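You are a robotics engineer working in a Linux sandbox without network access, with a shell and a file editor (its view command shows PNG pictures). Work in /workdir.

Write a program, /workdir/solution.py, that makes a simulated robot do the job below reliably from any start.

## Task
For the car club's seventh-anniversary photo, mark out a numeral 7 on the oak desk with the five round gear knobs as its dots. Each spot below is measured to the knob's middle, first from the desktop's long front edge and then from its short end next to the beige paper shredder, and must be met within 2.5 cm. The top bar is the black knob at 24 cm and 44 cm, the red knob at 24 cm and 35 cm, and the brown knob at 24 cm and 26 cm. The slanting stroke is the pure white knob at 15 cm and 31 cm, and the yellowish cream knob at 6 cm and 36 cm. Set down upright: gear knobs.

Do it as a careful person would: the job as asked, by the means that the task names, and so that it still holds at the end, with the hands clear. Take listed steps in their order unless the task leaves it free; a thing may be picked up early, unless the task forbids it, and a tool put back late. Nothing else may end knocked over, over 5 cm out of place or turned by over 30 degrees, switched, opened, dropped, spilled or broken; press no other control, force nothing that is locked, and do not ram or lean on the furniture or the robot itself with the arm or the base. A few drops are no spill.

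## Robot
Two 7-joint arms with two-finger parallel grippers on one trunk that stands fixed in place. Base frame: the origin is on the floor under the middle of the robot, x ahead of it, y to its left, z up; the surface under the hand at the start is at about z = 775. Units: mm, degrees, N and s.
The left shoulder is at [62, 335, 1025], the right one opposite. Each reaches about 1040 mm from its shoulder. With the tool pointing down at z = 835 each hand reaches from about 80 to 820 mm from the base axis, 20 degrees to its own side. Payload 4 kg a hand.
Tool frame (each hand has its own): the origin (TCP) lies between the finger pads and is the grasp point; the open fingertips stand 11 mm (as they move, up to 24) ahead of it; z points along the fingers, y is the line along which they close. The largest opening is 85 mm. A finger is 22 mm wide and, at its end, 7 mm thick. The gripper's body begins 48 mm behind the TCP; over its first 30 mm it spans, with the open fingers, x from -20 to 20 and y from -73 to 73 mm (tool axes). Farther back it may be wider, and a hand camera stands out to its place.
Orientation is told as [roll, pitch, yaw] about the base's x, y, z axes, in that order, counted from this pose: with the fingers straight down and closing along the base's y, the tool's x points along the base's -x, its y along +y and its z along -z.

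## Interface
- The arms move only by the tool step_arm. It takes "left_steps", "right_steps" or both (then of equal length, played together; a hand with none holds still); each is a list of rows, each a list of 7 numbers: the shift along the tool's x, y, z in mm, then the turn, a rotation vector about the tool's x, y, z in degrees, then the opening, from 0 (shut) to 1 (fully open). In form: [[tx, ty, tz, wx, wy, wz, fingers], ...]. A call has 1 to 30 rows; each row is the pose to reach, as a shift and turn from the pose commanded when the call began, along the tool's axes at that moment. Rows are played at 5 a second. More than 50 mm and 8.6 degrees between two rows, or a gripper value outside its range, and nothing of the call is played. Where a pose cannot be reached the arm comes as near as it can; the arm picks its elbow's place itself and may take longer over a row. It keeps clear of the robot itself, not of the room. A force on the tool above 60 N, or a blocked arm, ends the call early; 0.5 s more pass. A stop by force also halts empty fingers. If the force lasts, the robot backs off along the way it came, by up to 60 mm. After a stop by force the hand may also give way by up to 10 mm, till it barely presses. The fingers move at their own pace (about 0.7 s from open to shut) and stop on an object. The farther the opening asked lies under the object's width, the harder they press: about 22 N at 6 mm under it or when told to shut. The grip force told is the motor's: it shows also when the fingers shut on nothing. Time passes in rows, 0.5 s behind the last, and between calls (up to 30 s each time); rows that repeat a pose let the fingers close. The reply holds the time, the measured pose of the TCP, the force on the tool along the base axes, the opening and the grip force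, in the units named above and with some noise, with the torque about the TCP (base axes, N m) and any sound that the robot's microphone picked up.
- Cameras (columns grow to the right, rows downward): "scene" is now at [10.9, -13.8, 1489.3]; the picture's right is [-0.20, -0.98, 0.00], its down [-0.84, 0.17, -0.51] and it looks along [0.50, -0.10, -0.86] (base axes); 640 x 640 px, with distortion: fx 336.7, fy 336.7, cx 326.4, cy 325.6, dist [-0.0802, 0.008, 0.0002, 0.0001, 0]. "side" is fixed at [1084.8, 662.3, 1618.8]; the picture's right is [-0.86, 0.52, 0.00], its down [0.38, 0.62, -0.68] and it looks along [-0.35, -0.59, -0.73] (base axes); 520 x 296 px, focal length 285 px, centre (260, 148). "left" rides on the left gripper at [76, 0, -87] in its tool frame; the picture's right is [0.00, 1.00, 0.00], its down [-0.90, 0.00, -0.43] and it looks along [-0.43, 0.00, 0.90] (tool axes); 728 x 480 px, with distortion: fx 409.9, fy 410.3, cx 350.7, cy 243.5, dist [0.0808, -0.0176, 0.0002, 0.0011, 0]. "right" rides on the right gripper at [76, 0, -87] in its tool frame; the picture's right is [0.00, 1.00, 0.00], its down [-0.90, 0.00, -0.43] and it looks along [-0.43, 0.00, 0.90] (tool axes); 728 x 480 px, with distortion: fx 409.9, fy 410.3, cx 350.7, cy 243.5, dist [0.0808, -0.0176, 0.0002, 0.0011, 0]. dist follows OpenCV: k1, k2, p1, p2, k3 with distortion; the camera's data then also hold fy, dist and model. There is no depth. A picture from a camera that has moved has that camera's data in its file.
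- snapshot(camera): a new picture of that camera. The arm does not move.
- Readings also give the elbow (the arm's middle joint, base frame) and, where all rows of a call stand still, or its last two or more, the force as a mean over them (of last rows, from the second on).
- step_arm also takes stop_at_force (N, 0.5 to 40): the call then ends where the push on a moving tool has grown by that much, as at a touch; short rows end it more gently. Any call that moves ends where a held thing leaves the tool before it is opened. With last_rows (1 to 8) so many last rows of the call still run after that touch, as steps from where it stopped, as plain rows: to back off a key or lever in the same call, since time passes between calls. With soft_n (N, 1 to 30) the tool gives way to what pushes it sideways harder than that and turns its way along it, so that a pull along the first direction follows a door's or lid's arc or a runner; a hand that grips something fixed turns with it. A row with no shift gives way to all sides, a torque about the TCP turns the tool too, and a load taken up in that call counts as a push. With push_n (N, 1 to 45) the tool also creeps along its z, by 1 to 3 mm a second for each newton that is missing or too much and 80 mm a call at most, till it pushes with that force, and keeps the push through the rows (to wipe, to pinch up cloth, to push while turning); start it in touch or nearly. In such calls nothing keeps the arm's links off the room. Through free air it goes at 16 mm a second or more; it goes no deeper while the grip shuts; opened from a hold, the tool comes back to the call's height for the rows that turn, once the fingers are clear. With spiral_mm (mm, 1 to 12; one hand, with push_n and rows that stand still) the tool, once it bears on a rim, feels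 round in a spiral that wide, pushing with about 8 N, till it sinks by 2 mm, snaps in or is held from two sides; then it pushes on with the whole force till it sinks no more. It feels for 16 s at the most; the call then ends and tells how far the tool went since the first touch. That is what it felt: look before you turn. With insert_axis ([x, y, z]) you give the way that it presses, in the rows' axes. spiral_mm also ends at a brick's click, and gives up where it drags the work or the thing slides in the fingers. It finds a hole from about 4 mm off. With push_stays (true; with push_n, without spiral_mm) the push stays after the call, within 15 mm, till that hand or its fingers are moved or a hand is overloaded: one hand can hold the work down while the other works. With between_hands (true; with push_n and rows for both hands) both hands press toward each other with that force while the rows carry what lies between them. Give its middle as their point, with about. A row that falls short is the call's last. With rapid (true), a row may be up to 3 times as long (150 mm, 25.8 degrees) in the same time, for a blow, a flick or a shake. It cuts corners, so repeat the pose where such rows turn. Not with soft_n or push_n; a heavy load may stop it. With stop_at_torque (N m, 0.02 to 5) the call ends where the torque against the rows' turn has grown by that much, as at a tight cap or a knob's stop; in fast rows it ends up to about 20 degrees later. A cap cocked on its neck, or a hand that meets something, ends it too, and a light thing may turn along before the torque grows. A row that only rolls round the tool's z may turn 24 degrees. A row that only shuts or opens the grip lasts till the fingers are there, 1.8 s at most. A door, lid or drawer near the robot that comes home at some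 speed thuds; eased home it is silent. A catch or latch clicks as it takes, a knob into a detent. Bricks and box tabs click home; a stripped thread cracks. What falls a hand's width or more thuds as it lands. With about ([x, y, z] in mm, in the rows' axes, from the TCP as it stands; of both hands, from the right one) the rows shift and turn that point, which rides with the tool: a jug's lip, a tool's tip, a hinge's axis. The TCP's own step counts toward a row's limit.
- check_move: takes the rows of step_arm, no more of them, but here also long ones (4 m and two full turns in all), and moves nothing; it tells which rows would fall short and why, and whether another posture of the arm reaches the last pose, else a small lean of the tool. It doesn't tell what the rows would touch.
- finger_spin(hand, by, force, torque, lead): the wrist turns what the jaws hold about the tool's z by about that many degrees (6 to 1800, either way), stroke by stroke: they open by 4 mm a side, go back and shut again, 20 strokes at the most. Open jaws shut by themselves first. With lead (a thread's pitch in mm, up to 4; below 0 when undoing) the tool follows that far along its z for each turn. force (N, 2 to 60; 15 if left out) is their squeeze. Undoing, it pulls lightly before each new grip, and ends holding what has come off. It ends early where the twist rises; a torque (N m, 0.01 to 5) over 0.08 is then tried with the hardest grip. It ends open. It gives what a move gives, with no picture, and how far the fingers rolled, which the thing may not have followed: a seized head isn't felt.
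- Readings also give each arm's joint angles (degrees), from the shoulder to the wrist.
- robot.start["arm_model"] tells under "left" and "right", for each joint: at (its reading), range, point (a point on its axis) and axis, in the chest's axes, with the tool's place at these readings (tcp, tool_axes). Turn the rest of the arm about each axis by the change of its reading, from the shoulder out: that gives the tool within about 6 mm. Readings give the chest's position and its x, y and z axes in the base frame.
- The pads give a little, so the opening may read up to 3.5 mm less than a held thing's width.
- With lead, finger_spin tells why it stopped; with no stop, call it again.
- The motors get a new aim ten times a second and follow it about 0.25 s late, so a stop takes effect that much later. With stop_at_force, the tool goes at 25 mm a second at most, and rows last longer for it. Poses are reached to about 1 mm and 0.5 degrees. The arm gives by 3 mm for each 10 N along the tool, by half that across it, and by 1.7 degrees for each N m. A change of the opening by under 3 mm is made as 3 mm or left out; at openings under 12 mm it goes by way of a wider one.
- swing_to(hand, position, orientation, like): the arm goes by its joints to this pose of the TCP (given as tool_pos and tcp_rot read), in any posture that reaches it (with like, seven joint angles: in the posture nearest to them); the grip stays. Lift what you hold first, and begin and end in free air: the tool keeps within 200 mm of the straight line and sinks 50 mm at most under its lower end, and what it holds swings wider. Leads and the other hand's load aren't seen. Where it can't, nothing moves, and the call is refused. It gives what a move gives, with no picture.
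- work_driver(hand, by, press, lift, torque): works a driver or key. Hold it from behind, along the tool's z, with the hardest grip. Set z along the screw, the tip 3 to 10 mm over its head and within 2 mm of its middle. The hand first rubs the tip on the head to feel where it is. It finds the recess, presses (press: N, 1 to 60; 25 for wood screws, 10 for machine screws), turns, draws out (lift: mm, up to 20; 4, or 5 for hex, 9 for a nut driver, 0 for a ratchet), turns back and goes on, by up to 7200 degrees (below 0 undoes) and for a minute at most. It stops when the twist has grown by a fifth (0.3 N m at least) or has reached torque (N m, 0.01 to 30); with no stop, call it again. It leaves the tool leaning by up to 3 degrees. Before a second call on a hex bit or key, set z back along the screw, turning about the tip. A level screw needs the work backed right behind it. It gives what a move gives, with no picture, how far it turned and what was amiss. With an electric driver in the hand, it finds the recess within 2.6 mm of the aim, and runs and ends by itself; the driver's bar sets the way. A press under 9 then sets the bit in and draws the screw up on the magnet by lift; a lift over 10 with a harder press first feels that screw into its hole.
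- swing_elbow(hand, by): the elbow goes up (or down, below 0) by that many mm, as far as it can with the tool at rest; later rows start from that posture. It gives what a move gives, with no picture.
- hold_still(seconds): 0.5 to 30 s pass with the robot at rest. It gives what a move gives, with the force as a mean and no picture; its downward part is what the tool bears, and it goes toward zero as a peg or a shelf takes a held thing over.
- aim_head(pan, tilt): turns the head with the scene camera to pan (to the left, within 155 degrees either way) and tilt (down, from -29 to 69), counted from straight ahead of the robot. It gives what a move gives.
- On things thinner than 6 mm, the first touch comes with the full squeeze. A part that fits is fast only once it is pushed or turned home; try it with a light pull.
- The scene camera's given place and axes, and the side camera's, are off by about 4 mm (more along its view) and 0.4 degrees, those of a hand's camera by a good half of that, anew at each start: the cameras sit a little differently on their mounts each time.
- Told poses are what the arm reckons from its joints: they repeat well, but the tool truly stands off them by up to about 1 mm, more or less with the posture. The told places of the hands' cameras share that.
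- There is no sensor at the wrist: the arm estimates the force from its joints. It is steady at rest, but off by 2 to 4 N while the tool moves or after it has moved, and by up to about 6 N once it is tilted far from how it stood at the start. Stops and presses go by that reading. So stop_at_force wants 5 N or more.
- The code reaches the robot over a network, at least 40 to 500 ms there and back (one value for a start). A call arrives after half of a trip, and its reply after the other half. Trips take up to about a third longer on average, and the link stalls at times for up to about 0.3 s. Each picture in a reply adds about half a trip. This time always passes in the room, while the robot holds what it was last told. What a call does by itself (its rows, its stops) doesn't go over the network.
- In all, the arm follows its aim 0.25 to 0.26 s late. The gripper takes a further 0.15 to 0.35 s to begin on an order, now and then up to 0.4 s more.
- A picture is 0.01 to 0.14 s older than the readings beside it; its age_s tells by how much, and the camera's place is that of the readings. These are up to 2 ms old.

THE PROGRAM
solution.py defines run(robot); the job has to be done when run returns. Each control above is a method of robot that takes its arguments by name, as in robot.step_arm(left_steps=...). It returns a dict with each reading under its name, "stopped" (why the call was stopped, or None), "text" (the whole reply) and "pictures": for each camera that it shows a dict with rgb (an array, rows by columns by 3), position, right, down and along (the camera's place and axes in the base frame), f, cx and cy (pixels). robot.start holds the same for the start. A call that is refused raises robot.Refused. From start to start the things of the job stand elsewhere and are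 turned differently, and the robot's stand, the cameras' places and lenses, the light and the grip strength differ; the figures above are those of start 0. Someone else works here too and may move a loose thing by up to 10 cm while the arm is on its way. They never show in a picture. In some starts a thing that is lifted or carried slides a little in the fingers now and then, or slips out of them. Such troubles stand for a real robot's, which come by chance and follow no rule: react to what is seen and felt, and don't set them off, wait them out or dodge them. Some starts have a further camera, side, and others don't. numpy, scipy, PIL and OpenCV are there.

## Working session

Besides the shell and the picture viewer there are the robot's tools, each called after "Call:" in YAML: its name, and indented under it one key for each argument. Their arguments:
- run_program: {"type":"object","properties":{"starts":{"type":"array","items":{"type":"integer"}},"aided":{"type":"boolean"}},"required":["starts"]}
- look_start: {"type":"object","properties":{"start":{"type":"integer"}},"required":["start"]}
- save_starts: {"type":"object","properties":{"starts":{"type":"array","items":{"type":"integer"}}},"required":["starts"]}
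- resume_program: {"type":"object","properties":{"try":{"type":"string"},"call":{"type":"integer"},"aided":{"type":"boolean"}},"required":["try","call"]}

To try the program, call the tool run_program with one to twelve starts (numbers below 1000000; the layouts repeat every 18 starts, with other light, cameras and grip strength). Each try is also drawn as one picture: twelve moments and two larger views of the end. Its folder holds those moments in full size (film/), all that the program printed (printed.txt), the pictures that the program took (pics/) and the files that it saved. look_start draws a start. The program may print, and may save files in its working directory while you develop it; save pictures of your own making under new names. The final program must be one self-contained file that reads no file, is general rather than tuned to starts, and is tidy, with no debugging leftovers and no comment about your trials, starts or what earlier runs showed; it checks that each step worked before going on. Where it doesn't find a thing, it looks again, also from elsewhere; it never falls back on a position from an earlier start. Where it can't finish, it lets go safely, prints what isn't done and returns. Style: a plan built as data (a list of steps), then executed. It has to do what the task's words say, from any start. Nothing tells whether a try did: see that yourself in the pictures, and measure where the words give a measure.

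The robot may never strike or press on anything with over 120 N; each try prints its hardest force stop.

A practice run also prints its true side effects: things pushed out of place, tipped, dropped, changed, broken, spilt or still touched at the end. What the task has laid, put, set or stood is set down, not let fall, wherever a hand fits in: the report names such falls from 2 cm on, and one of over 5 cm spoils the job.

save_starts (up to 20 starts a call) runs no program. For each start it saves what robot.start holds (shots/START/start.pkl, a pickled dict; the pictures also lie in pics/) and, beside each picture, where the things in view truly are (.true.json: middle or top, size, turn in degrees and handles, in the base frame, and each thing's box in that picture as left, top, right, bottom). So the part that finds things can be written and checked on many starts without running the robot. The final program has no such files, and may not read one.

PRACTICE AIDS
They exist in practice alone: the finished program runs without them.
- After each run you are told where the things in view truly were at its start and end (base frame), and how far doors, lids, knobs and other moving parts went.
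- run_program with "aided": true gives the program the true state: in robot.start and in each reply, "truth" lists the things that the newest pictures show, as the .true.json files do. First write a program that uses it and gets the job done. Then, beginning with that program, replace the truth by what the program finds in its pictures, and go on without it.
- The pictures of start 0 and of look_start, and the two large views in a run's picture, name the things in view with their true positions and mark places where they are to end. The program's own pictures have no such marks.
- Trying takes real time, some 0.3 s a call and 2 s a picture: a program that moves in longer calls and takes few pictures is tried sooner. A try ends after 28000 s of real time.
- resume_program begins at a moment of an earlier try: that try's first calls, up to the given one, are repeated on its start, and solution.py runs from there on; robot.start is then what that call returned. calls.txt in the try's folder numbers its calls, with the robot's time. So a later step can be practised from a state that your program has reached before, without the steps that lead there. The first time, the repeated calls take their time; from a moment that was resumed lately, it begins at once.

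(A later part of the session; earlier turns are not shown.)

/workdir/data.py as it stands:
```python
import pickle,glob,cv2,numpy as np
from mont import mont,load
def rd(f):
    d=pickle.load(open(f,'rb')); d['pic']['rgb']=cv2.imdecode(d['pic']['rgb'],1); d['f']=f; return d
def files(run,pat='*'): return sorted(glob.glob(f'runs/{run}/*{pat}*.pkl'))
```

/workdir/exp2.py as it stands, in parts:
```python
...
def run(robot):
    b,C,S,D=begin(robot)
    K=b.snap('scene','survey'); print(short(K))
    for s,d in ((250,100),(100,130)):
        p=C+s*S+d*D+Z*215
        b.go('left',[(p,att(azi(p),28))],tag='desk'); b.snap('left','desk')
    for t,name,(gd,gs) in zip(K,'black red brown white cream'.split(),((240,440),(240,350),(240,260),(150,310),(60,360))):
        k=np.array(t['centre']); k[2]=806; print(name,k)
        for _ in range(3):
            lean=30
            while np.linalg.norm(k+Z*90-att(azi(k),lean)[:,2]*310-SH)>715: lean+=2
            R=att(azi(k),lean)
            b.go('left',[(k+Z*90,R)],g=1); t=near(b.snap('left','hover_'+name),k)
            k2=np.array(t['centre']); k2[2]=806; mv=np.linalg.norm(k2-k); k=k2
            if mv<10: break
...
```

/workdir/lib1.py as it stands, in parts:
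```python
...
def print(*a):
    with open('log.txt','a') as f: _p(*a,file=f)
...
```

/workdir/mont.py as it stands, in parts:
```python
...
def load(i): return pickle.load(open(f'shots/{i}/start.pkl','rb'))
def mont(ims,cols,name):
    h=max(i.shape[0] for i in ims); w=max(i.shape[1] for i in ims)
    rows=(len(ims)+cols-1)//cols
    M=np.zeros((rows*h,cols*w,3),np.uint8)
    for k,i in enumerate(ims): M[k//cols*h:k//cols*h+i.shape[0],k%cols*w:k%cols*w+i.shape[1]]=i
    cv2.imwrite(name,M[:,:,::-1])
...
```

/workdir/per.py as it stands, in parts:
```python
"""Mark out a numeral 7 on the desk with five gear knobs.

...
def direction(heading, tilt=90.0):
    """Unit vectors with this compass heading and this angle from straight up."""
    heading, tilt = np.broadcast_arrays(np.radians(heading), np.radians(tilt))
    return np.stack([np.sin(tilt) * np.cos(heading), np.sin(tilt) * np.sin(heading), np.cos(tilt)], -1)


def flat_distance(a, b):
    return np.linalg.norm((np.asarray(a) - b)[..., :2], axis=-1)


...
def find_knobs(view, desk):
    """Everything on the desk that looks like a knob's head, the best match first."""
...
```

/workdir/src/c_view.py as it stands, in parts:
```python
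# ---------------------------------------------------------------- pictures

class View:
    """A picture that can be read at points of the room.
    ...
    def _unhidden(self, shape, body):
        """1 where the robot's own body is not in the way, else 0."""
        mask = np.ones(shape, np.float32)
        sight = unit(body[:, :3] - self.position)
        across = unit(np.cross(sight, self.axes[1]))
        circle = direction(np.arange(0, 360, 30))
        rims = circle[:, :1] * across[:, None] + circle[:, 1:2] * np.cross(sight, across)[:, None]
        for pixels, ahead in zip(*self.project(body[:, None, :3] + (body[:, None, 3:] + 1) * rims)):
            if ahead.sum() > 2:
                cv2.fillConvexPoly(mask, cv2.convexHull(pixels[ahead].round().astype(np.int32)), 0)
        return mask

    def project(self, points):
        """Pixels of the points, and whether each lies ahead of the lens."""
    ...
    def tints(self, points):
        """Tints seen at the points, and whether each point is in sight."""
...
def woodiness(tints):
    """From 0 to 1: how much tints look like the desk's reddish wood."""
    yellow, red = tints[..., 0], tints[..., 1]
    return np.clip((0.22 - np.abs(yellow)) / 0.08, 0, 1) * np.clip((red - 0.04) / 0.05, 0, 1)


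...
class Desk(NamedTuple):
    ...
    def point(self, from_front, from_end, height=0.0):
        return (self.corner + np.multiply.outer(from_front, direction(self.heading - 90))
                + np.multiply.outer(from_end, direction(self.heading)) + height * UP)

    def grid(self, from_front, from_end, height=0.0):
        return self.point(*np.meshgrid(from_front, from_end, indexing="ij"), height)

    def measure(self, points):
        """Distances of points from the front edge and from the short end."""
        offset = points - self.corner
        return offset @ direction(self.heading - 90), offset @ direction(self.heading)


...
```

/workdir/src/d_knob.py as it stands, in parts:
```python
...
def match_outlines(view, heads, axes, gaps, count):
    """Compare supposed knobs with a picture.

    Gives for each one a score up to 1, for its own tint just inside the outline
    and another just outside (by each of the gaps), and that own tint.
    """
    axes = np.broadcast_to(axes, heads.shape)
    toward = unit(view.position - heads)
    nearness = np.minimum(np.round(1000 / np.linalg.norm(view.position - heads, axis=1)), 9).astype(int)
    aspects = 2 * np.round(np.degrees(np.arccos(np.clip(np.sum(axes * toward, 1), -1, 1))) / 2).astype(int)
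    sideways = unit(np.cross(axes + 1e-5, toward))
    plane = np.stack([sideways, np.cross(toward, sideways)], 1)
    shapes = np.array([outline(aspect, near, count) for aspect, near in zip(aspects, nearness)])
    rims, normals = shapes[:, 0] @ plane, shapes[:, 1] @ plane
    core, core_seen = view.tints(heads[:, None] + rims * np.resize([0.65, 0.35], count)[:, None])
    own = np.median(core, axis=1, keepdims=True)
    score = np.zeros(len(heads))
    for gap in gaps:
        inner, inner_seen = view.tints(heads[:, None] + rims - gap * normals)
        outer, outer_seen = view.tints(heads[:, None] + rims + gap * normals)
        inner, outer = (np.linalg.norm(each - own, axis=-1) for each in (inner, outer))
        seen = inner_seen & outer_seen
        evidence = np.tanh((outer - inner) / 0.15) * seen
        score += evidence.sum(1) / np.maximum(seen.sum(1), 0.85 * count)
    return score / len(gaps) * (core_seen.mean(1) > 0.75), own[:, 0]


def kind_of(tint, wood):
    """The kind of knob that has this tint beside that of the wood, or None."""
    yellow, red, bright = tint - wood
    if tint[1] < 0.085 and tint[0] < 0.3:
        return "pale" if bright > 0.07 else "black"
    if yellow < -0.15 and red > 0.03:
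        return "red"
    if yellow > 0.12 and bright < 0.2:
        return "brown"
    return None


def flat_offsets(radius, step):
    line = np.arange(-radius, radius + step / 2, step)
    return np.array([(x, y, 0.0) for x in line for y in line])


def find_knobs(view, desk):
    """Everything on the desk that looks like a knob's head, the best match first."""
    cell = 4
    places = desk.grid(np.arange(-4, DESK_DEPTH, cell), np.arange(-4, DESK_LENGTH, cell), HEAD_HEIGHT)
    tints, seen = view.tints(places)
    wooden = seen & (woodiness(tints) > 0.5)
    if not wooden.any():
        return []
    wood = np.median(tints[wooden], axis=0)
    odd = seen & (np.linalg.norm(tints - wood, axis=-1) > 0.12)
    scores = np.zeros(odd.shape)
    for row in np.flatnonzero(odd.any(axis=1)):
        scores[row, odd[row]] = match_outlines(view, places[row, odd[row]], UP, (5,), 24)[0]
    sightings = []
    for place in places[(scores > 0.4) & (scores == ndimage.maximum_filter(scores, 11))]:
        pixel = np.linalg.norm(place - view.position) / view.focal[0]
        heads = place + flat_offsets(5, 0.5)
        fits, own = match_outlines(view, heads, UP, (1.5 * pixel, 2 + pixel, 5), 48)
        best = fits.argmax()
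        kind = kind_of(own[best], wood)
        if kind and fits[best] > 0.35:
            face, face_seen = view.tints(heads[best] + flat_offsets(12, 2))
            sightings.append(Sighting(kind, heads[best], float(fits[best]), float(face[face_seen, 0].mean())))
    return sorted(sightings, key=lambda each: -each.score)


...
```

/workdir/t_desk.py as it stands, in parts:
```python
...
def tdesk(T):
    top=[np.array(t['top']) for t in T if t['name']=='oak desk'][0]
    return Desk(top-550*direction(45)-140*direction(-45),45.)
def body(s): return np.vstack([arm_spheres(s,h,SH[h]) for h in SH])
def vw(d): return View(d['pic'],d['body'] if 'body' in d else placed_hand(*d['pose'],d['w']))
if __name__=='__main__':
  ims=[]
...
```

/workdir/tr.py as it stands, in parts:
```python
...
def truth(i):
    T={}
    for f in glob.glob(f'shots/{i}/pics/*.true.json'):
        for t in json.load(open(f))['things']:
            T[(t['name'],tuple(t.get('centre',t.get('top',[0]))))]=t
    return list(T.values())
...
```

View /workdir/v/h.png

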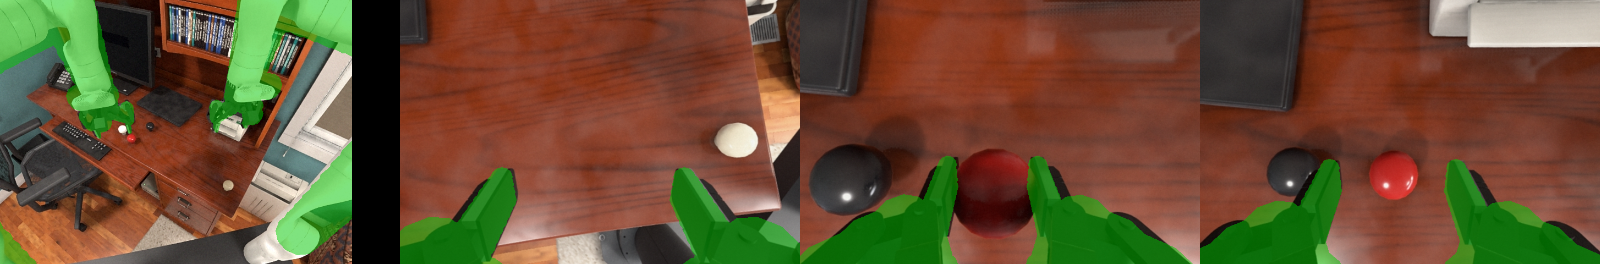

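```bash
cd /workdir; sed -i 's/(body\[:, None, 3:\] + 1) \* rims/(body[:, None, 3:] + 2) * rims/' src/c_view.py; cat src/[a-d]_*.py > per.py
cat > t_knob.py <<'E'
from t_desk import *
import collections
NAMES='black red brown white cream'.split(); KIND='black red brown pale pale'.split()
ST=collections.defaultdict(list)
def test(v,T,tag,cam,occl=False):
    D=tdesk(T); K=[t for t in T if t['name']=='gear knob']
    if len(K)<5: return
    t0=time.time(); S=find_knobs(v,D); used=set(); ST['time',cam].append([time.time()-t0]); Y={}
    for n,kd,t in zip(NAMES,KIND,K):
        h=np.array(t['centre'])+[0,0,7]; vis=v.tints(h+24*direction(np.arange(0,360,20)))[1].mean()
        m=[i for i,s in enumerate(S) if flat_distance(s.head,h)<25]
        if m:
            s=S[m[0]]; used|=set(m); ST[cam,n].append([s.score,flat_distance(s.head,h)]); Y[n]=s.yellowness
            if s.kind!=kd: print(tag,'WRONG',n,s.kind,round(s.score,2),np.round(v.tints(h[None])[0],2))
        elif vis>.9 and not occl: print(tag,'MISS',n,t['tilt'],np.round(v.tints(h[None])[0],2))
    if 'white' in Y and 'cream' in Y: ST['dy',cam].append([Y['cream']-Y['white']])
    for i,s in enumerate(S):
        if i not in used and not occl: print(tag,'FALSE',s.kind,round(s.score,2),np.round(D.measure(s.head)))
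def rep():
    for k in sorted(ST): a=np.array(ST[k]); print(k,len(a),'min',a.min(0).round(2),'med',np.median(a,0).round(2),'max',a.max(0).round(2))
if __name__=='__main__':
  for i in range(18):
    s=load(i)
    for c in ('scene','left'): test(View(s['pictures'][c],body(s)),truth(i),f'{i}{c}',c+'0')
  for f in files('004*'):
    if 'held' in f or 'grip' in f: continue
    d=rd(f); test(vw(d),d['truth'],f[14:-4],'scene' if 'scene' in f else 'left','mid' in f)
  rep()
E
python3 t_knob.py | tail -90
```

```text
3/02_left_desk FALSE pale 0.57 [263.  -9.]
3/02_left_desk FALSE pale 0.56 [103.  -6.]
3/06_left_after_black FALSE pale 0.39 [401. 307.]
3/23_left_hover_cream FALSE pale 0.41 [220.  -6.]
3/23_left_hover_cream FALSE brown 0.37 [122.  -7.]
3/23_left_hover_cream FALSE brown 0.37 [178.  -7.]
3/26_left_after_cream FALSE pale 0.42 [ -5. 366.]
3/28_scene_end FALSE black 0.55 [329. 757.]
3/28_scene_end FALSE black 0.5 [ 366. 1072.]
3/28_scene_end FALSE pale 0.5 [307.  -9.]
3/28_scene_end FALSE pale 0.44 [394. 303.]
3/28_scene_end FALSE pale 0.44 [395. 161.]
3/28_scene_end FALSE pale 0.41 [431. 162.]
4/00_scene_survey FALSE black 0.52 [328. 772.]
4/00_scene_survey FALSE black 0.48 [ 366. 1088.]
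4/00_scene_survey FALSE pale 0.46 [288.   0.]
4/00_scene_survey FALSE pale 0.45 [392. 316.]
4/00_scene_survey FALSE pale 0.44 [442. 337.]
4/00_scene_survey FALSE pale 0.43 [390. 172.]
4/00_scene_survey FALSE black 0.42 [362. 934.]
4/01_left_desk FALSE black 0.38 [306. 465.]
4/01_left_desk FALSE pale 0.35 [ -6. 291.]
4/01_left_desk FALSE brown 0.35 [202.   0.]
4/02_left_desk FALSE pale 0.56 [259.  -9.]
4/02_left_desk FALSE pale 0.42 [314.  -9.]
4/06_left_after_black FALSE pale 0.42 [393. 307.]
4/11_left_after_red FALSE pale 0.39 [393. 299.]
4/16_left_after_brown FALSE pale 0.37 [380. 178.]
4/23_left_hover_cream FALSE pale 0.37 [200.  -6.]
4/28_scene_end FALSE black 0.5 [329. 768.]
4/28_scene_end FALSE black 0.48 [ 365. 1081.]
4/28_scene_end FALSE pale 0.46 [287.   0.]
4/28_scene_end FALSE pale 0.45 [389. 172.]
4/28_scene_end FALSE pale 0.43 [391. 315.]
4/28_scene_end FALSE pale 0.43 [442. 337.]
4/28_scene_end FALSE pale 0.41 [420. 173.]
4/28_scene_end FALSE brown 0.38 [412.  68.]
5/00_scene_survey FALSE black 0.52 [327. 763.]
5/00_scene_survey FALSE pale 0.51 [302.  -5.]
5/00_scene_survey FALSE brown 0.5 [ 2. -9.]
5/00_scene_survey FALSE black 0.48 [ 364. 1079.]
5/00_scene_survey FALSE pale 0.47 [390. 165.]
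5/00_scene_survey FALSE pale 0.45 [389. 308.]
5/00_scene_survey FALSE brown 0.44 [41. -8.]
5/00_scene_survey FALSE pale 0.43 [438. 327.]
5/01_left_desk FALSE pale 0.42 [34. 66.]
5/01_left_desk FALSE black 0.39 [ -6. 190.]
5/01_left_desk FALSE black 0.37 [ -6. 234.]
5/02_left_desk FALSE pale 0.59 [260. -11.]
5/02_left_desk FALSE pale 0.56 [101.  -9.]
5/03_left_hover_black FALSE black 0.38 [311. 484.]
5/06_left_after_black FALSE pale 0.4 [397. 302.]
5/16_left_after_brown FALSE black 0.39 [313. 468.]
5/23_left_hover_cream FALSE pale 0.43 [227.  -8.]
5/23_left_hover_cream FALSE brown 0.41 [184.  -8.]
5/26_left_after_cream FALSE pale 0.43 [ -9. 367.]
5/28_scene_end FALSE black 0.53 [326. 762.]
5/28_scene_end FALSE pale 0.5 [303.  -5.]
5/28_scene_end FALSE black 0.48 [ 364. 1078.]
5/28_scene_end FALSE brown 0.48 [ 3. -8.]
5/28_scene_end FALSE pale 0.47 [389. 165.]
5/28_scene_end FALSE pale 0.45 [395. 310.]
5/28_scene_end FALSE pale 0.44 [437. 327.]
5/28_scene_end FALSE brown 0.44 [42. -9.]
('dy', 'left') 6 min [0.] med [0.05] max [0.08]
('dy', 'scene') 41 min [0.04] med [0.09] max [0.1]
('dy', 'scene0') 10 min [0.08] med [0.1] max [0.15]
('left', 'black') 26 min [0.37 0.34] med [0.5  2.84] max [0.74 7.64]
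('left', 'brown') 30 min [0.36 0.2 ] med [0.55 2.36] max [0.78 6.32]
('left', 'cream') 24 min [0.42 0.33] med [0.91 1.54] max [0.97 6.79]
('left', 'red') 21 min [0.5  0.14] med [0.9  1.56] max [0.96 5.78]
('left', 'white') 24 min [0.85 0.42] med [0.91 1.48] max [0.98 5.63]
('left0', 'black') 17 min [0.38 1.12] med [0.7 3.5] max [0.78 6.41]
('left0', 'brown') 16 min [0.45 1.54] med [0.62 3.28] max [ 0.7  10.62]
('left0', 'red') 18 min [0.84 1.16] med [0.95 3.1 ] max [0.97 7.74]
('left0', 'white') 18 min [0.82 1.03] med [0.95 3.44] max [0.96 7.1 ]
('scene', 'black') 35 min [0.53 2.45] med [0.75 9.11] max [ 0.8 23.7]
('scene', 'brown') 36 min [0.55 3.31] med [ 0.67 11.32] max [ 0.79 24.7 ]
('scene', 'cream') 42 min [0.86 3.01] med [0.98 7.26] max [ 0.99 17.6 ]
('scene', 'red') 36 min [0.92 4.55] med [0.96 9.43] max [ 0.97 22.54]
('scene', 'white') 41 min [0.94 3.63] med [0.97 8.25] max [ 0.98 24.36]
('scene0', 'black') 17 min [0.65 0.89] med [0.74 9.25] max [ 0.79 21.87]
('scene0', 'brown') 7 min [0.61 2.8 ] med [ 0.65 10.68] max [ 0.67 15.13]
('scene0', 'cream') 18 min [0.94 2.18] med [0.97 5.55] max [ 0.99 14.44]
('scene0', 'red') 17 min [0.93 0.35] med [0.96 7.76] max [ 0.97 23.18]
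('scene0', 'white') 10 min [0.4  2.42] med [0.93 7.76] max [ 0.97 18.21]
('time', 'left') 73 min [0.03] med [0.07] max [0.14]
('time', 'left0') 18 min [0.07] med [0.08] max [0.1]
('time', 'scene') 42 min [0.2] med [0.26] max [0.34]
('time', 'scene0') 18 min [0.17] med [0.21] max [0.23]
```

```bash
cd /workdir; cat > t3.py <<'E'
from t_desk import *
ims=[]
for n,j in (('black',0),('brown',2),('red',1)):
  for i in (1,3,4,5,12,15):
   for tag in ('hover_','grip_'):
    d=rd(files(f'004_start{i}',tag+n)[-1]); v=vw(d); K=[t for t in d['truth'] if t['name']=='gear knob']
    h=min((np.array(t['centre']) for t in K),key=lambda c:flat_distance(c,d['pose'][0]))+[0,0,7]
    g=(np.arange(128)-64)*.55; P=h+g[None,:,None]*v.axes[0]+g[:,None,None]*v.axes[1]
    ims.append(cv2.remap(d['pic']['rgb'],v.project(P)[0].astype('float32'),None,1))
    if tag=='hover_' and i in(1,4,12) and n!='red':
        print(n,i,[np.median(cv2.remap(d['pic']['rgb'],v.project(h+r*direction(np.arange(0,360,10)))[0][None].astype('float32'),None,1)[0],0).astype(int).tolist() for r in (10,16,19,21,23,27)])
mont(ims,12,'v/h.png')
E
python3 t3.py
```

```text
black 1 [[62, 59, 60], [64, 60, 62], [55, 50, 51], [68, 46, 42], [128, 71, 56], [143, 75, 58]]
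black 4 [[47, 45, 46], [48, 47, 46], [41, 37, 35], [64, 42, 35], [102, 52, 37], [108, 58, 43]]
black 12 [[56, 57, 58], [53, 55, 56], [47, 42, 43], [65, 55, 51], [91, 61, 54], [113, 67, 55]]
brown 1 [[139, 91, 63], [141, 89, 61], [135, 85, 54], [136, 81, 49], [131, 64, 47], [138, 71, 57]]
brown 4 [[121, 78, 49], [121, 79, 51], [119, 77, 44], [112, 60, 40], [104, 52, 36], [113, 59, 42]]
brown 12 [[119, 84, 57], [119, 84, 53], [115, 79, 48], [122, 77, 51], [114, 65, 51], [120, 67, 53]]
```

View /workdir/v/h.png

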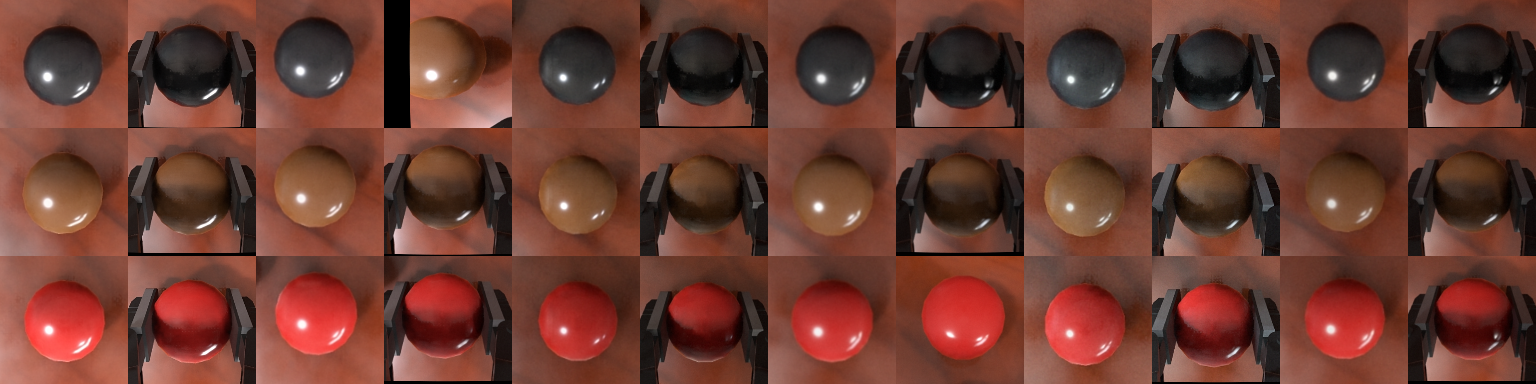

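```bash
cd /workdir; python3 - <<'E'
s=open('src/d_knob.py').read()
old=s[s.index("    score = np.zeros(len(heads))\n"):s.index("def kind_of")]
new='''    offsets = np.multiply.outer(gaps, normals)
    inner, inner_seen = view.tints(heads[:, None] + rims - offsets)
    outer, outer_seen = view.tints(heads[:, None] + rims + offsets)
    inner, outer = (np.linalg.norm(each - own, axis=-1) for each in (inner, outer))
    contrast = np.clip(np.median(outer[-1], axis=1, keepdims=True), 0.15, 0.35)
    evidence = np.tanh(2.5 * (outer - inner) / contrast).mean(axis=0)
    seen = (inner_seen & outer_seen).all(axis=0)
    weights = seen / np.maximum(seen.sum(1, keepdims=True), 1)
    mean = np.sum(weights * evidence, 1)
    spread = np.sum(weights * np.abs(evidence - mean[:, None]), 1)
    in_sight = np.clip((seen.mean(1) - 0.5) / 0.35, 0, 1) * (core_seen.mean(1) > 0.75)
    return (mean - 0.7 * spread) * in_sight, own[:, 0]


'''
s=s.replace(old,new)
s=s.replace("and another just outside (by each of the gaps), and that own tint.","and another just outside (by each of the gaps) all the way round, and that\n    own tint.")
s=s.replace("(scores > 0.4)","(scores > 0.3)").replace("(1.5 * pixel, 2 + pixel, 5)","(0.5 + 1.5 * pixel, 2 + pixel, 5)").replace("fits[best] > 0.35","fits[best] > 0.2")
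open('src/d_knob.py','w').write(s)
E
cat src/[a-d]_*.py > per.py; python3 t_knob.py > o.txt; grep -v FALSE o.txt; grep -c FALSE o.txt; grep FALSE o.txt | sort -k4 -n -r | head -12
```

```text
4scene MISS brown 0 [[0.21 0.12 1.23]]
9scene MISS brown 0 [[0.06 0.12 1.44]]
14scene MISS black 0 [[-0.01  0.18  1.17]]
14scene MISS brown 0 [[0.13 0.23 1.24]]
14scene MISS white 0 [[0.02 0.05 1.51]]
16scene MISS brown 0 [[0.13 0.14 1.4 ]]
12/28_scene_end MISS brown 103 [[0.16 0.14 1.35]]
15/00_scene_survey MISS brown 0 [[0.11 0.1  1.39]]
4/00_scene_survey MISS brown 0 [[0.17 0.14 1.25]]
('dy', 'left') 6 min [0.] med [0.05] max [0.08]
('dy', 'scene') 41 min [0.04] med [0.09] max [0.1]
('dy', 'scene0') 8 min [0.08] med [0.09] max [0.15]
('left', 'black') 25 min [0.2  0.76] med [0.62 3.84] max [ 0.85 15.71]
('left', 'brown') 28 min [0.27 0.71] med [0.72 2.83] max [0.9  5.71]
('left', 'cream') 23 min [0.73 0.51] med [0.96 1.26] max [0.98 6.59]
('left', 'red') 18 min [0.5  0.14] med [0.91 1.95] max [0.98 5.43]
('left', 'white') 24 min [0.87 0.28] med [0.95 1.63] max [0.99 5.84]
('left0', 'black') 16 min [0.46 0.34] med [0.66 3.81] max [0.78 7.34]
('left0', 'brown') 16 min [0.38 1.48] med [0.65 3.32] max [ 0.78 11.73]
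('left0', 'red') 18 min [0.66 1.16] med [0.96 3.38] max [0.98 7.47]
('left0', 'white') 18 min [0.65 0.88] med [0.95 3.42] max [0.96 7.22]
('scene', 'black') 35 min [0.42 1.5 ] med [ 0.83 10.49] max [ 0.9  21.99]
('scene', 'brown') 33 min [0.75 5.11] med [ 0.88 14.82] max [ 0.96 22.05]
('scene', 'cream') 42 min [0.75 3.51] med [0.98 7.42] max [ 0.99 17.6 ]
('scene', 'red') 36 min [0.93 3.66] med [0.96 8.96] max [ 0.97 22.04]
('scene', 'white') 41 min [0.95 3.42] med [0.97 7.6 ] max [ 0.99 24.77]
('scene0', 'black') 17 min [0.76 2.37] med [ 0.85 10.03] max [ 0.9  22.74]
('scene0', 'brown') 7 min [0.79 6.12] med [ 0.85 10.55] max [ 0.88 22.65]
('scene0', 'cream') 18 min [0.95 2.18] med [0.98 5.48] max [ 0.99 14.94]
('scene0', 'red') 17 min [0.94 1.58] med [0.97 8.07] max [ 0.97 23.18]
('scene0', 'white') 8 min [0.57 2.34] med [0.96 7.38] max [ 0.97 19.37]
('time', 'left') 73 min [0.03] med [0.08] max [0.15]
('time', 'left0') 18 min [0.06] med [0.1] max [0.14]
('time', 'scene') 42 min [0.27] med [0.34] max [0.5]
('time', 'scene0') 18 min [0.19] med [0.29] max [0.43]
303
14scene FALSE pale 0.95 [111. 703.]
14scene FALSE brown 0.84 [187. 739.]
14scene FALSE black 0.78 [206. 612.]
4/00_scene_survey FALSE brown 0.73 [176. 699.]
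4scene FALSE black 0.62 [337. 773.]
15/00_scene_survey FALSE brown 0.62 [  8. -11.]
12/28_scene_end FALSE black 0.6 [356. 918.]
1/28_scene_end FALSE black 0.6 [ 173. 1254.]
5/28_scene_end FALSE brown 0.59 [  4. -11.]
12/00_scene_survey FALSE black 0.59 [356. 918.]
15/29_scene_end FALSE brown 0.58 [  9. -10.]
1/00_scene_survey FALSE black 0.58 [ 177. 1252.]
```

```bash
cd /workdir; grep FALSE o.txt | grep left | sort -k4 -n -r | head -8; grep "15/00" o.txt;  cat > t3.py <<'E'
from t_desk import *
ims=[]
for f,ds in (('004_start15/00_scene_survey',(184,683)),('004_start12/28_scene_end',(138,578)),('004_start4/00_scene_survey',(328,772)),('004_start12/00_scene_survey',(356,918)),('004_start15/00_scene_survey',(8,-11))):
    d=rd('runs/'+f+'.pkl'); v=vw(d); h=tdesk(d['truth']).point(*ds,31)
    g=(np.arange(256)-128)*.7; P=h+g[None,:,None]*v.axes[0]+g[:,None,None]*v.axes[1]
    ims.append(cv2.remap(d['pic']['rgb'],v.project(P)[0].astype('float32'),None,2))
    H=h+flat_offsets(30,2); sc,own=match_outlines(v,H,UP,(5,),24); b=sc.argmax(); print(sc[b],own[b],H[b]-h)
mont(ims,5,'v/h.png')
E
python3 t3.py
```

```text
4/02_left_desk FALSE pale 0.51 [258.  -9.]
15/02_left_desk FALSE pale 0.51 [100.  -9.]
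5/02_left_desk FALSE pale 0.49 [103. -10.]
15/01_left_desk FALSE black 0.48 [ -5. 188.]
12/02_left_desk FALSE pale 0.48 [260.  -9.]
3/02_left_desk FALSE pale 0.47 [104.  -6.]
1/02_left_desk FALSE pale 0.47 [259.  -9.]
15/02_left_desk FALSE pale 0.46 [258.  -9.]
15/00_scene_survey MISS brown 0 [[0.11 0.1  1.39]]
15/00_scene_survey FALSE brown 0.62 [  8. -11.]
15/00_scene_survey FALSE brown 0.47 [ 47. -10.]
15/00_scene_survey FALSE black 0.4 [325. 752.]
15/00_scene_survey FALSE black 0.4 [ 377. 1074.]
15/00_scene_survey FALSE black 0.4 [392. 914.]
15/00_scene_survey FALSE pale 0.36 [393. 164.]
15/00_scene_survey FALSE pale 0.35 [424. 164.]
15/00_scene_survey FALSE pale 0.34 [310.  -4.]
15/00_scene_survey FALSE black 0.33 [322. 617.]
15/00_scene_survey FALSE pale 0.32 [391. 309.]
0.8671833212176959 [0.14145961 0.13255933 1.3480028 ] [12.  8.  0.]
0.7160909654262165 [0.14478156 0.13119006 1.3734465 ] [2. 8. 0.]
0.4603633657770438 [-0.00909835 -0.00134264  1.1789529 ] [ 8. -2.  0.]
0.5196458730898383 [-8.4151030e-03  1.1029182e-03  1.2802399e+00] [-2. -2.  0.]
0.691476397299104 [0.16420598 0.2218394  1.3847357 ] [-2. -4.  0.]
```

View /workdir/v/h.png

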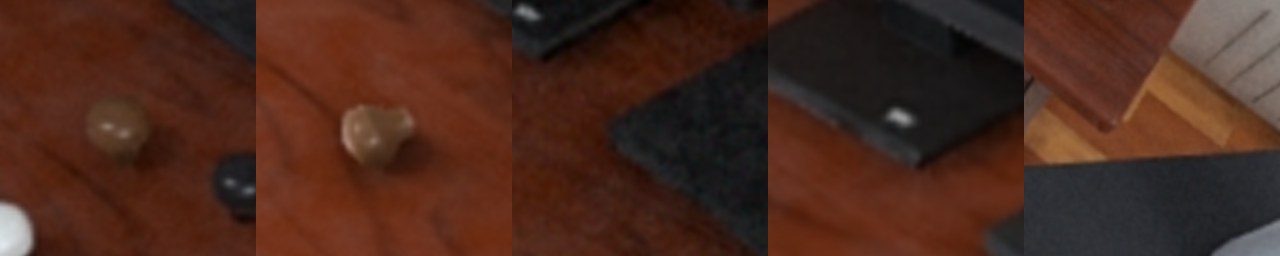

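Call:
save_starts:
  starts: [100,101,102,103,104,105,106,107,108,109,110,111,112,113,114,115,116,117,118,119]

```text
shots/100: start.pkl, pics/000_scene.true.json, pics/000_right.true.json, pics/000_left.true.json, pics/000_side.true.json
shots/101: start.pkl, pics/000_scene.true.json, pics/000_right.true.json, pics/000_left.true.json, pics/000_side.true.json
shots/102: start.pkl, pics/000_scene.true.json, pics/000_right.true.json, pics/000_left.true.json, pics/000_side.true.json
shots/103: start.pkl, pics/000_scene.true.json, pics/000_right.true.json, pics/000_left.true.json, pics/000_side.true.json
shots/104: start.pkl, pics/000_scene.true.json, pics/000_right.true.json, pics/000_left.true.json, pics/000_side.true.json
shots/105: start.pkl, pics/000_scene.true.json, pics/000_right.true.json, pics/000_left.true.json, pics/000_side.true.json
shots/106: start.pkl, pics/000_scene.true.json, pics/000_right.true.json, pics/000_left.true.json, pics/000_side.true.json
shots/107: start.pkl, pics/000_scene.true.json, pics/000_right.true.json, pics/000_left.true.json, pics/000_side.true.json
shots/108: start.pkl, pics/000_scene.true.json, pics/000_right.true.json, pics/000_left.true.json, pics/000_side.true.json
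shots/109: start.pkl, pics/000_scene.true.json, pics/000_right.true.json, pics/000_left.true.json, pics/000_side.true.json
shots/110: start.pkl, pics/000_scene.true.json, pics/000_right.true.json, pics/000_left.true.json, pics/000_side.true.json
shots/111: start.pkl, pics/000_scene.true.json, pics/000_right.true.json, pics/000_left.true.json, pics/000_side.true.json
shots/112: start.pkl, pics/000_scene.true.json, pics/000_right.true.json, pics/000_left.true.json, pics/000_side.true.json
shots/113: start.pkl, pics/000_scene.true.json, pics/000_right.true.json, pics/000_left.true.json, pics/000_side.true.json
shots/114: start.pkl, pics/000_scene.true.json, pics/000_right.true.json, pics/000_left.true.json, pics/000_side.true.json
shots/115: start.pkl, pics/000_scene.true.json, pics/000_right.true.json, pics/000_left.true.json, pics/000_side.true.json
shots/116: start.pkl, pics/000_scene.true.json, pics/000_right.true.json, pics/000_left.true.json, pics/000_side.true.json
shots/117: start.pkl, pics/000_scene.true.json, pics/000_right.true.json, pics/000_left.true.json, pics/000_side.true.json
shots/118: start.pkl, pics/000_scene.true.json, pics/000_right.true.json, pics/000_left.true.json, pics/000_side.true.json
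shots/119: start.pkl, pics/000_scene.true.json, pics/000_right.true.json, pics/000_left.true.json, pics/000_side.true.json
```

```bash
cd /workdir; cat > t4.py <<'E'
from t_desk import *
import collections
ST=collections.defaultdict(list)
def test(v,T,cam):
    D=tdesk(T); K=[t for t in T if t['name']=='gear knob']
    if len(K)<5: return
    t,seen=v.tints(D.grid(np.arange(0,440,4),np.arange(0,1250,4),31)); w=np.median(t[seen&(woodiness(t)>.5)],0); ST[cam,'wood'].append([*w,w[0]/w[1]])
    for n,t in zip(SPOTS,K):
        H=np.array(t['centre'])+[0,0,7]+(flat_offsets(30,2) if cam=='scene' else flat_offsets(8,1))
        sc,own=match_outlines(v,H,UP,(5,),24); b=sc.argmax()
        if sc[b]>.55: o=own[b]; ST[cam,n].append([o[0],o[1],o[2]-w[2],o[0]/max(o[1],.01)])
for i in [*range(18),*range(100,120)]:
    s=load(i)
    for c in ('scene','left','right'): test(View(s['pictures'][c],body(s)),truth(i),c if c=='scene' else 'hand')
for f in files('004*'):
    if 'held' in f or 'grip' in f or 'mid' in f: continue
    d=rd(f); test(vw(d),d['truth'],'scene' if 'scene' in f else 'hand')
np.set_printoptions(suppress=True)
for k in sorted(ST): a=np.array(ST[k]); print(k,len(a),'min',a.min(0).round(2),'med',np.median(a,0).round(2),'max',a.max(0).round(2))
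E
python3 t4.py; python3 -c "
from t_desk import *
print([(t['top'],t['yaw']) for i in range(100,120) for t in truth(i) if t['name']=='oak desk' and (t['yaw']!=-135 or t['top'][2]!=775)])
print([(i,load(i)['left_joint angles'],load(i)['right_joint angles']) for i in range(100,120) if abs(load(i)['left_joint angles'][0])>50 or abs(load(i)['right_joint angles'][0])>50])"
```

```text
('hand', 'black') 51 min [ -0.12  -0.01  -0.13 -12.48] med [-0.02  0.02 -0.09 -1.19] max [ 0.06  0.08 -0.04  0.92]
('hand', 'brown') 55 min [0.14 0.11 0.   0.81] med [0.18 0.16 0.05 1.11] max [0.23 0.23 0.08 1.56]
('hand', 'cream') 35 min [-0.   -0.01  0.2  -0.04] med [0.01 0.   0.24 1.34] max [0.13 0.02 0.28 9.43]
('hand', 'red') 75 min [-0.39  0.36 -0.06 -0.86] med [-0.33  0.46  0.07 -0.72] max [-0.25  0.53  0.09 -0.64]
('hand', 'white') 64 min [-0.04 -0.01  0.19 -3.57] med [0.   0.   0.25 0.36] max [0.08 0.05 0.3  5.09]
('hand', 'wood') 149 min [-0.03  0.19  1.32 -0.13] med [0.01 0.25 1.41 0.05] max [0.06 0.34 1.48 0.23]
('scene', 'black') 50 min [-0.11  0.   -0.12 -8.35] med [-0.03  0.02 -0.07 -1.13] max [ 0.03  0.07 -0.05  0.79]
('scene', 'brown') 36 min [0.09 0.13 0.04 0.63] med [0.16 0.15 0.06 1.04] max [0.2  0.18 0.08 1.34]
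('scene', 'cream') 50 min [ 0.04 -0.01  0.2   2.05] med [0.11 0.01 0.31 6.66] max [ 0.17  0.07  0.36 15.21]
('scene', 'red') 49 min [-0.36  0.41  0.07 -0.82] med [-0.33  0.45  0.1  -0.74] max [-0.29  0.48  0.12 -0.66]
('scene', 'white') 36 min [-0.05 -0.01  0.01 -5.48] med [0.01 0.   0.31 1.14] max [0.06 0.28 0.34 3.85]
('scene', 'wood') 50 min [-0.    0.25  1.24 -0.01] med [0.03 0.28 1.3  0.13] max [0.07 0.32 1.37 0.26]
[]
[]
```

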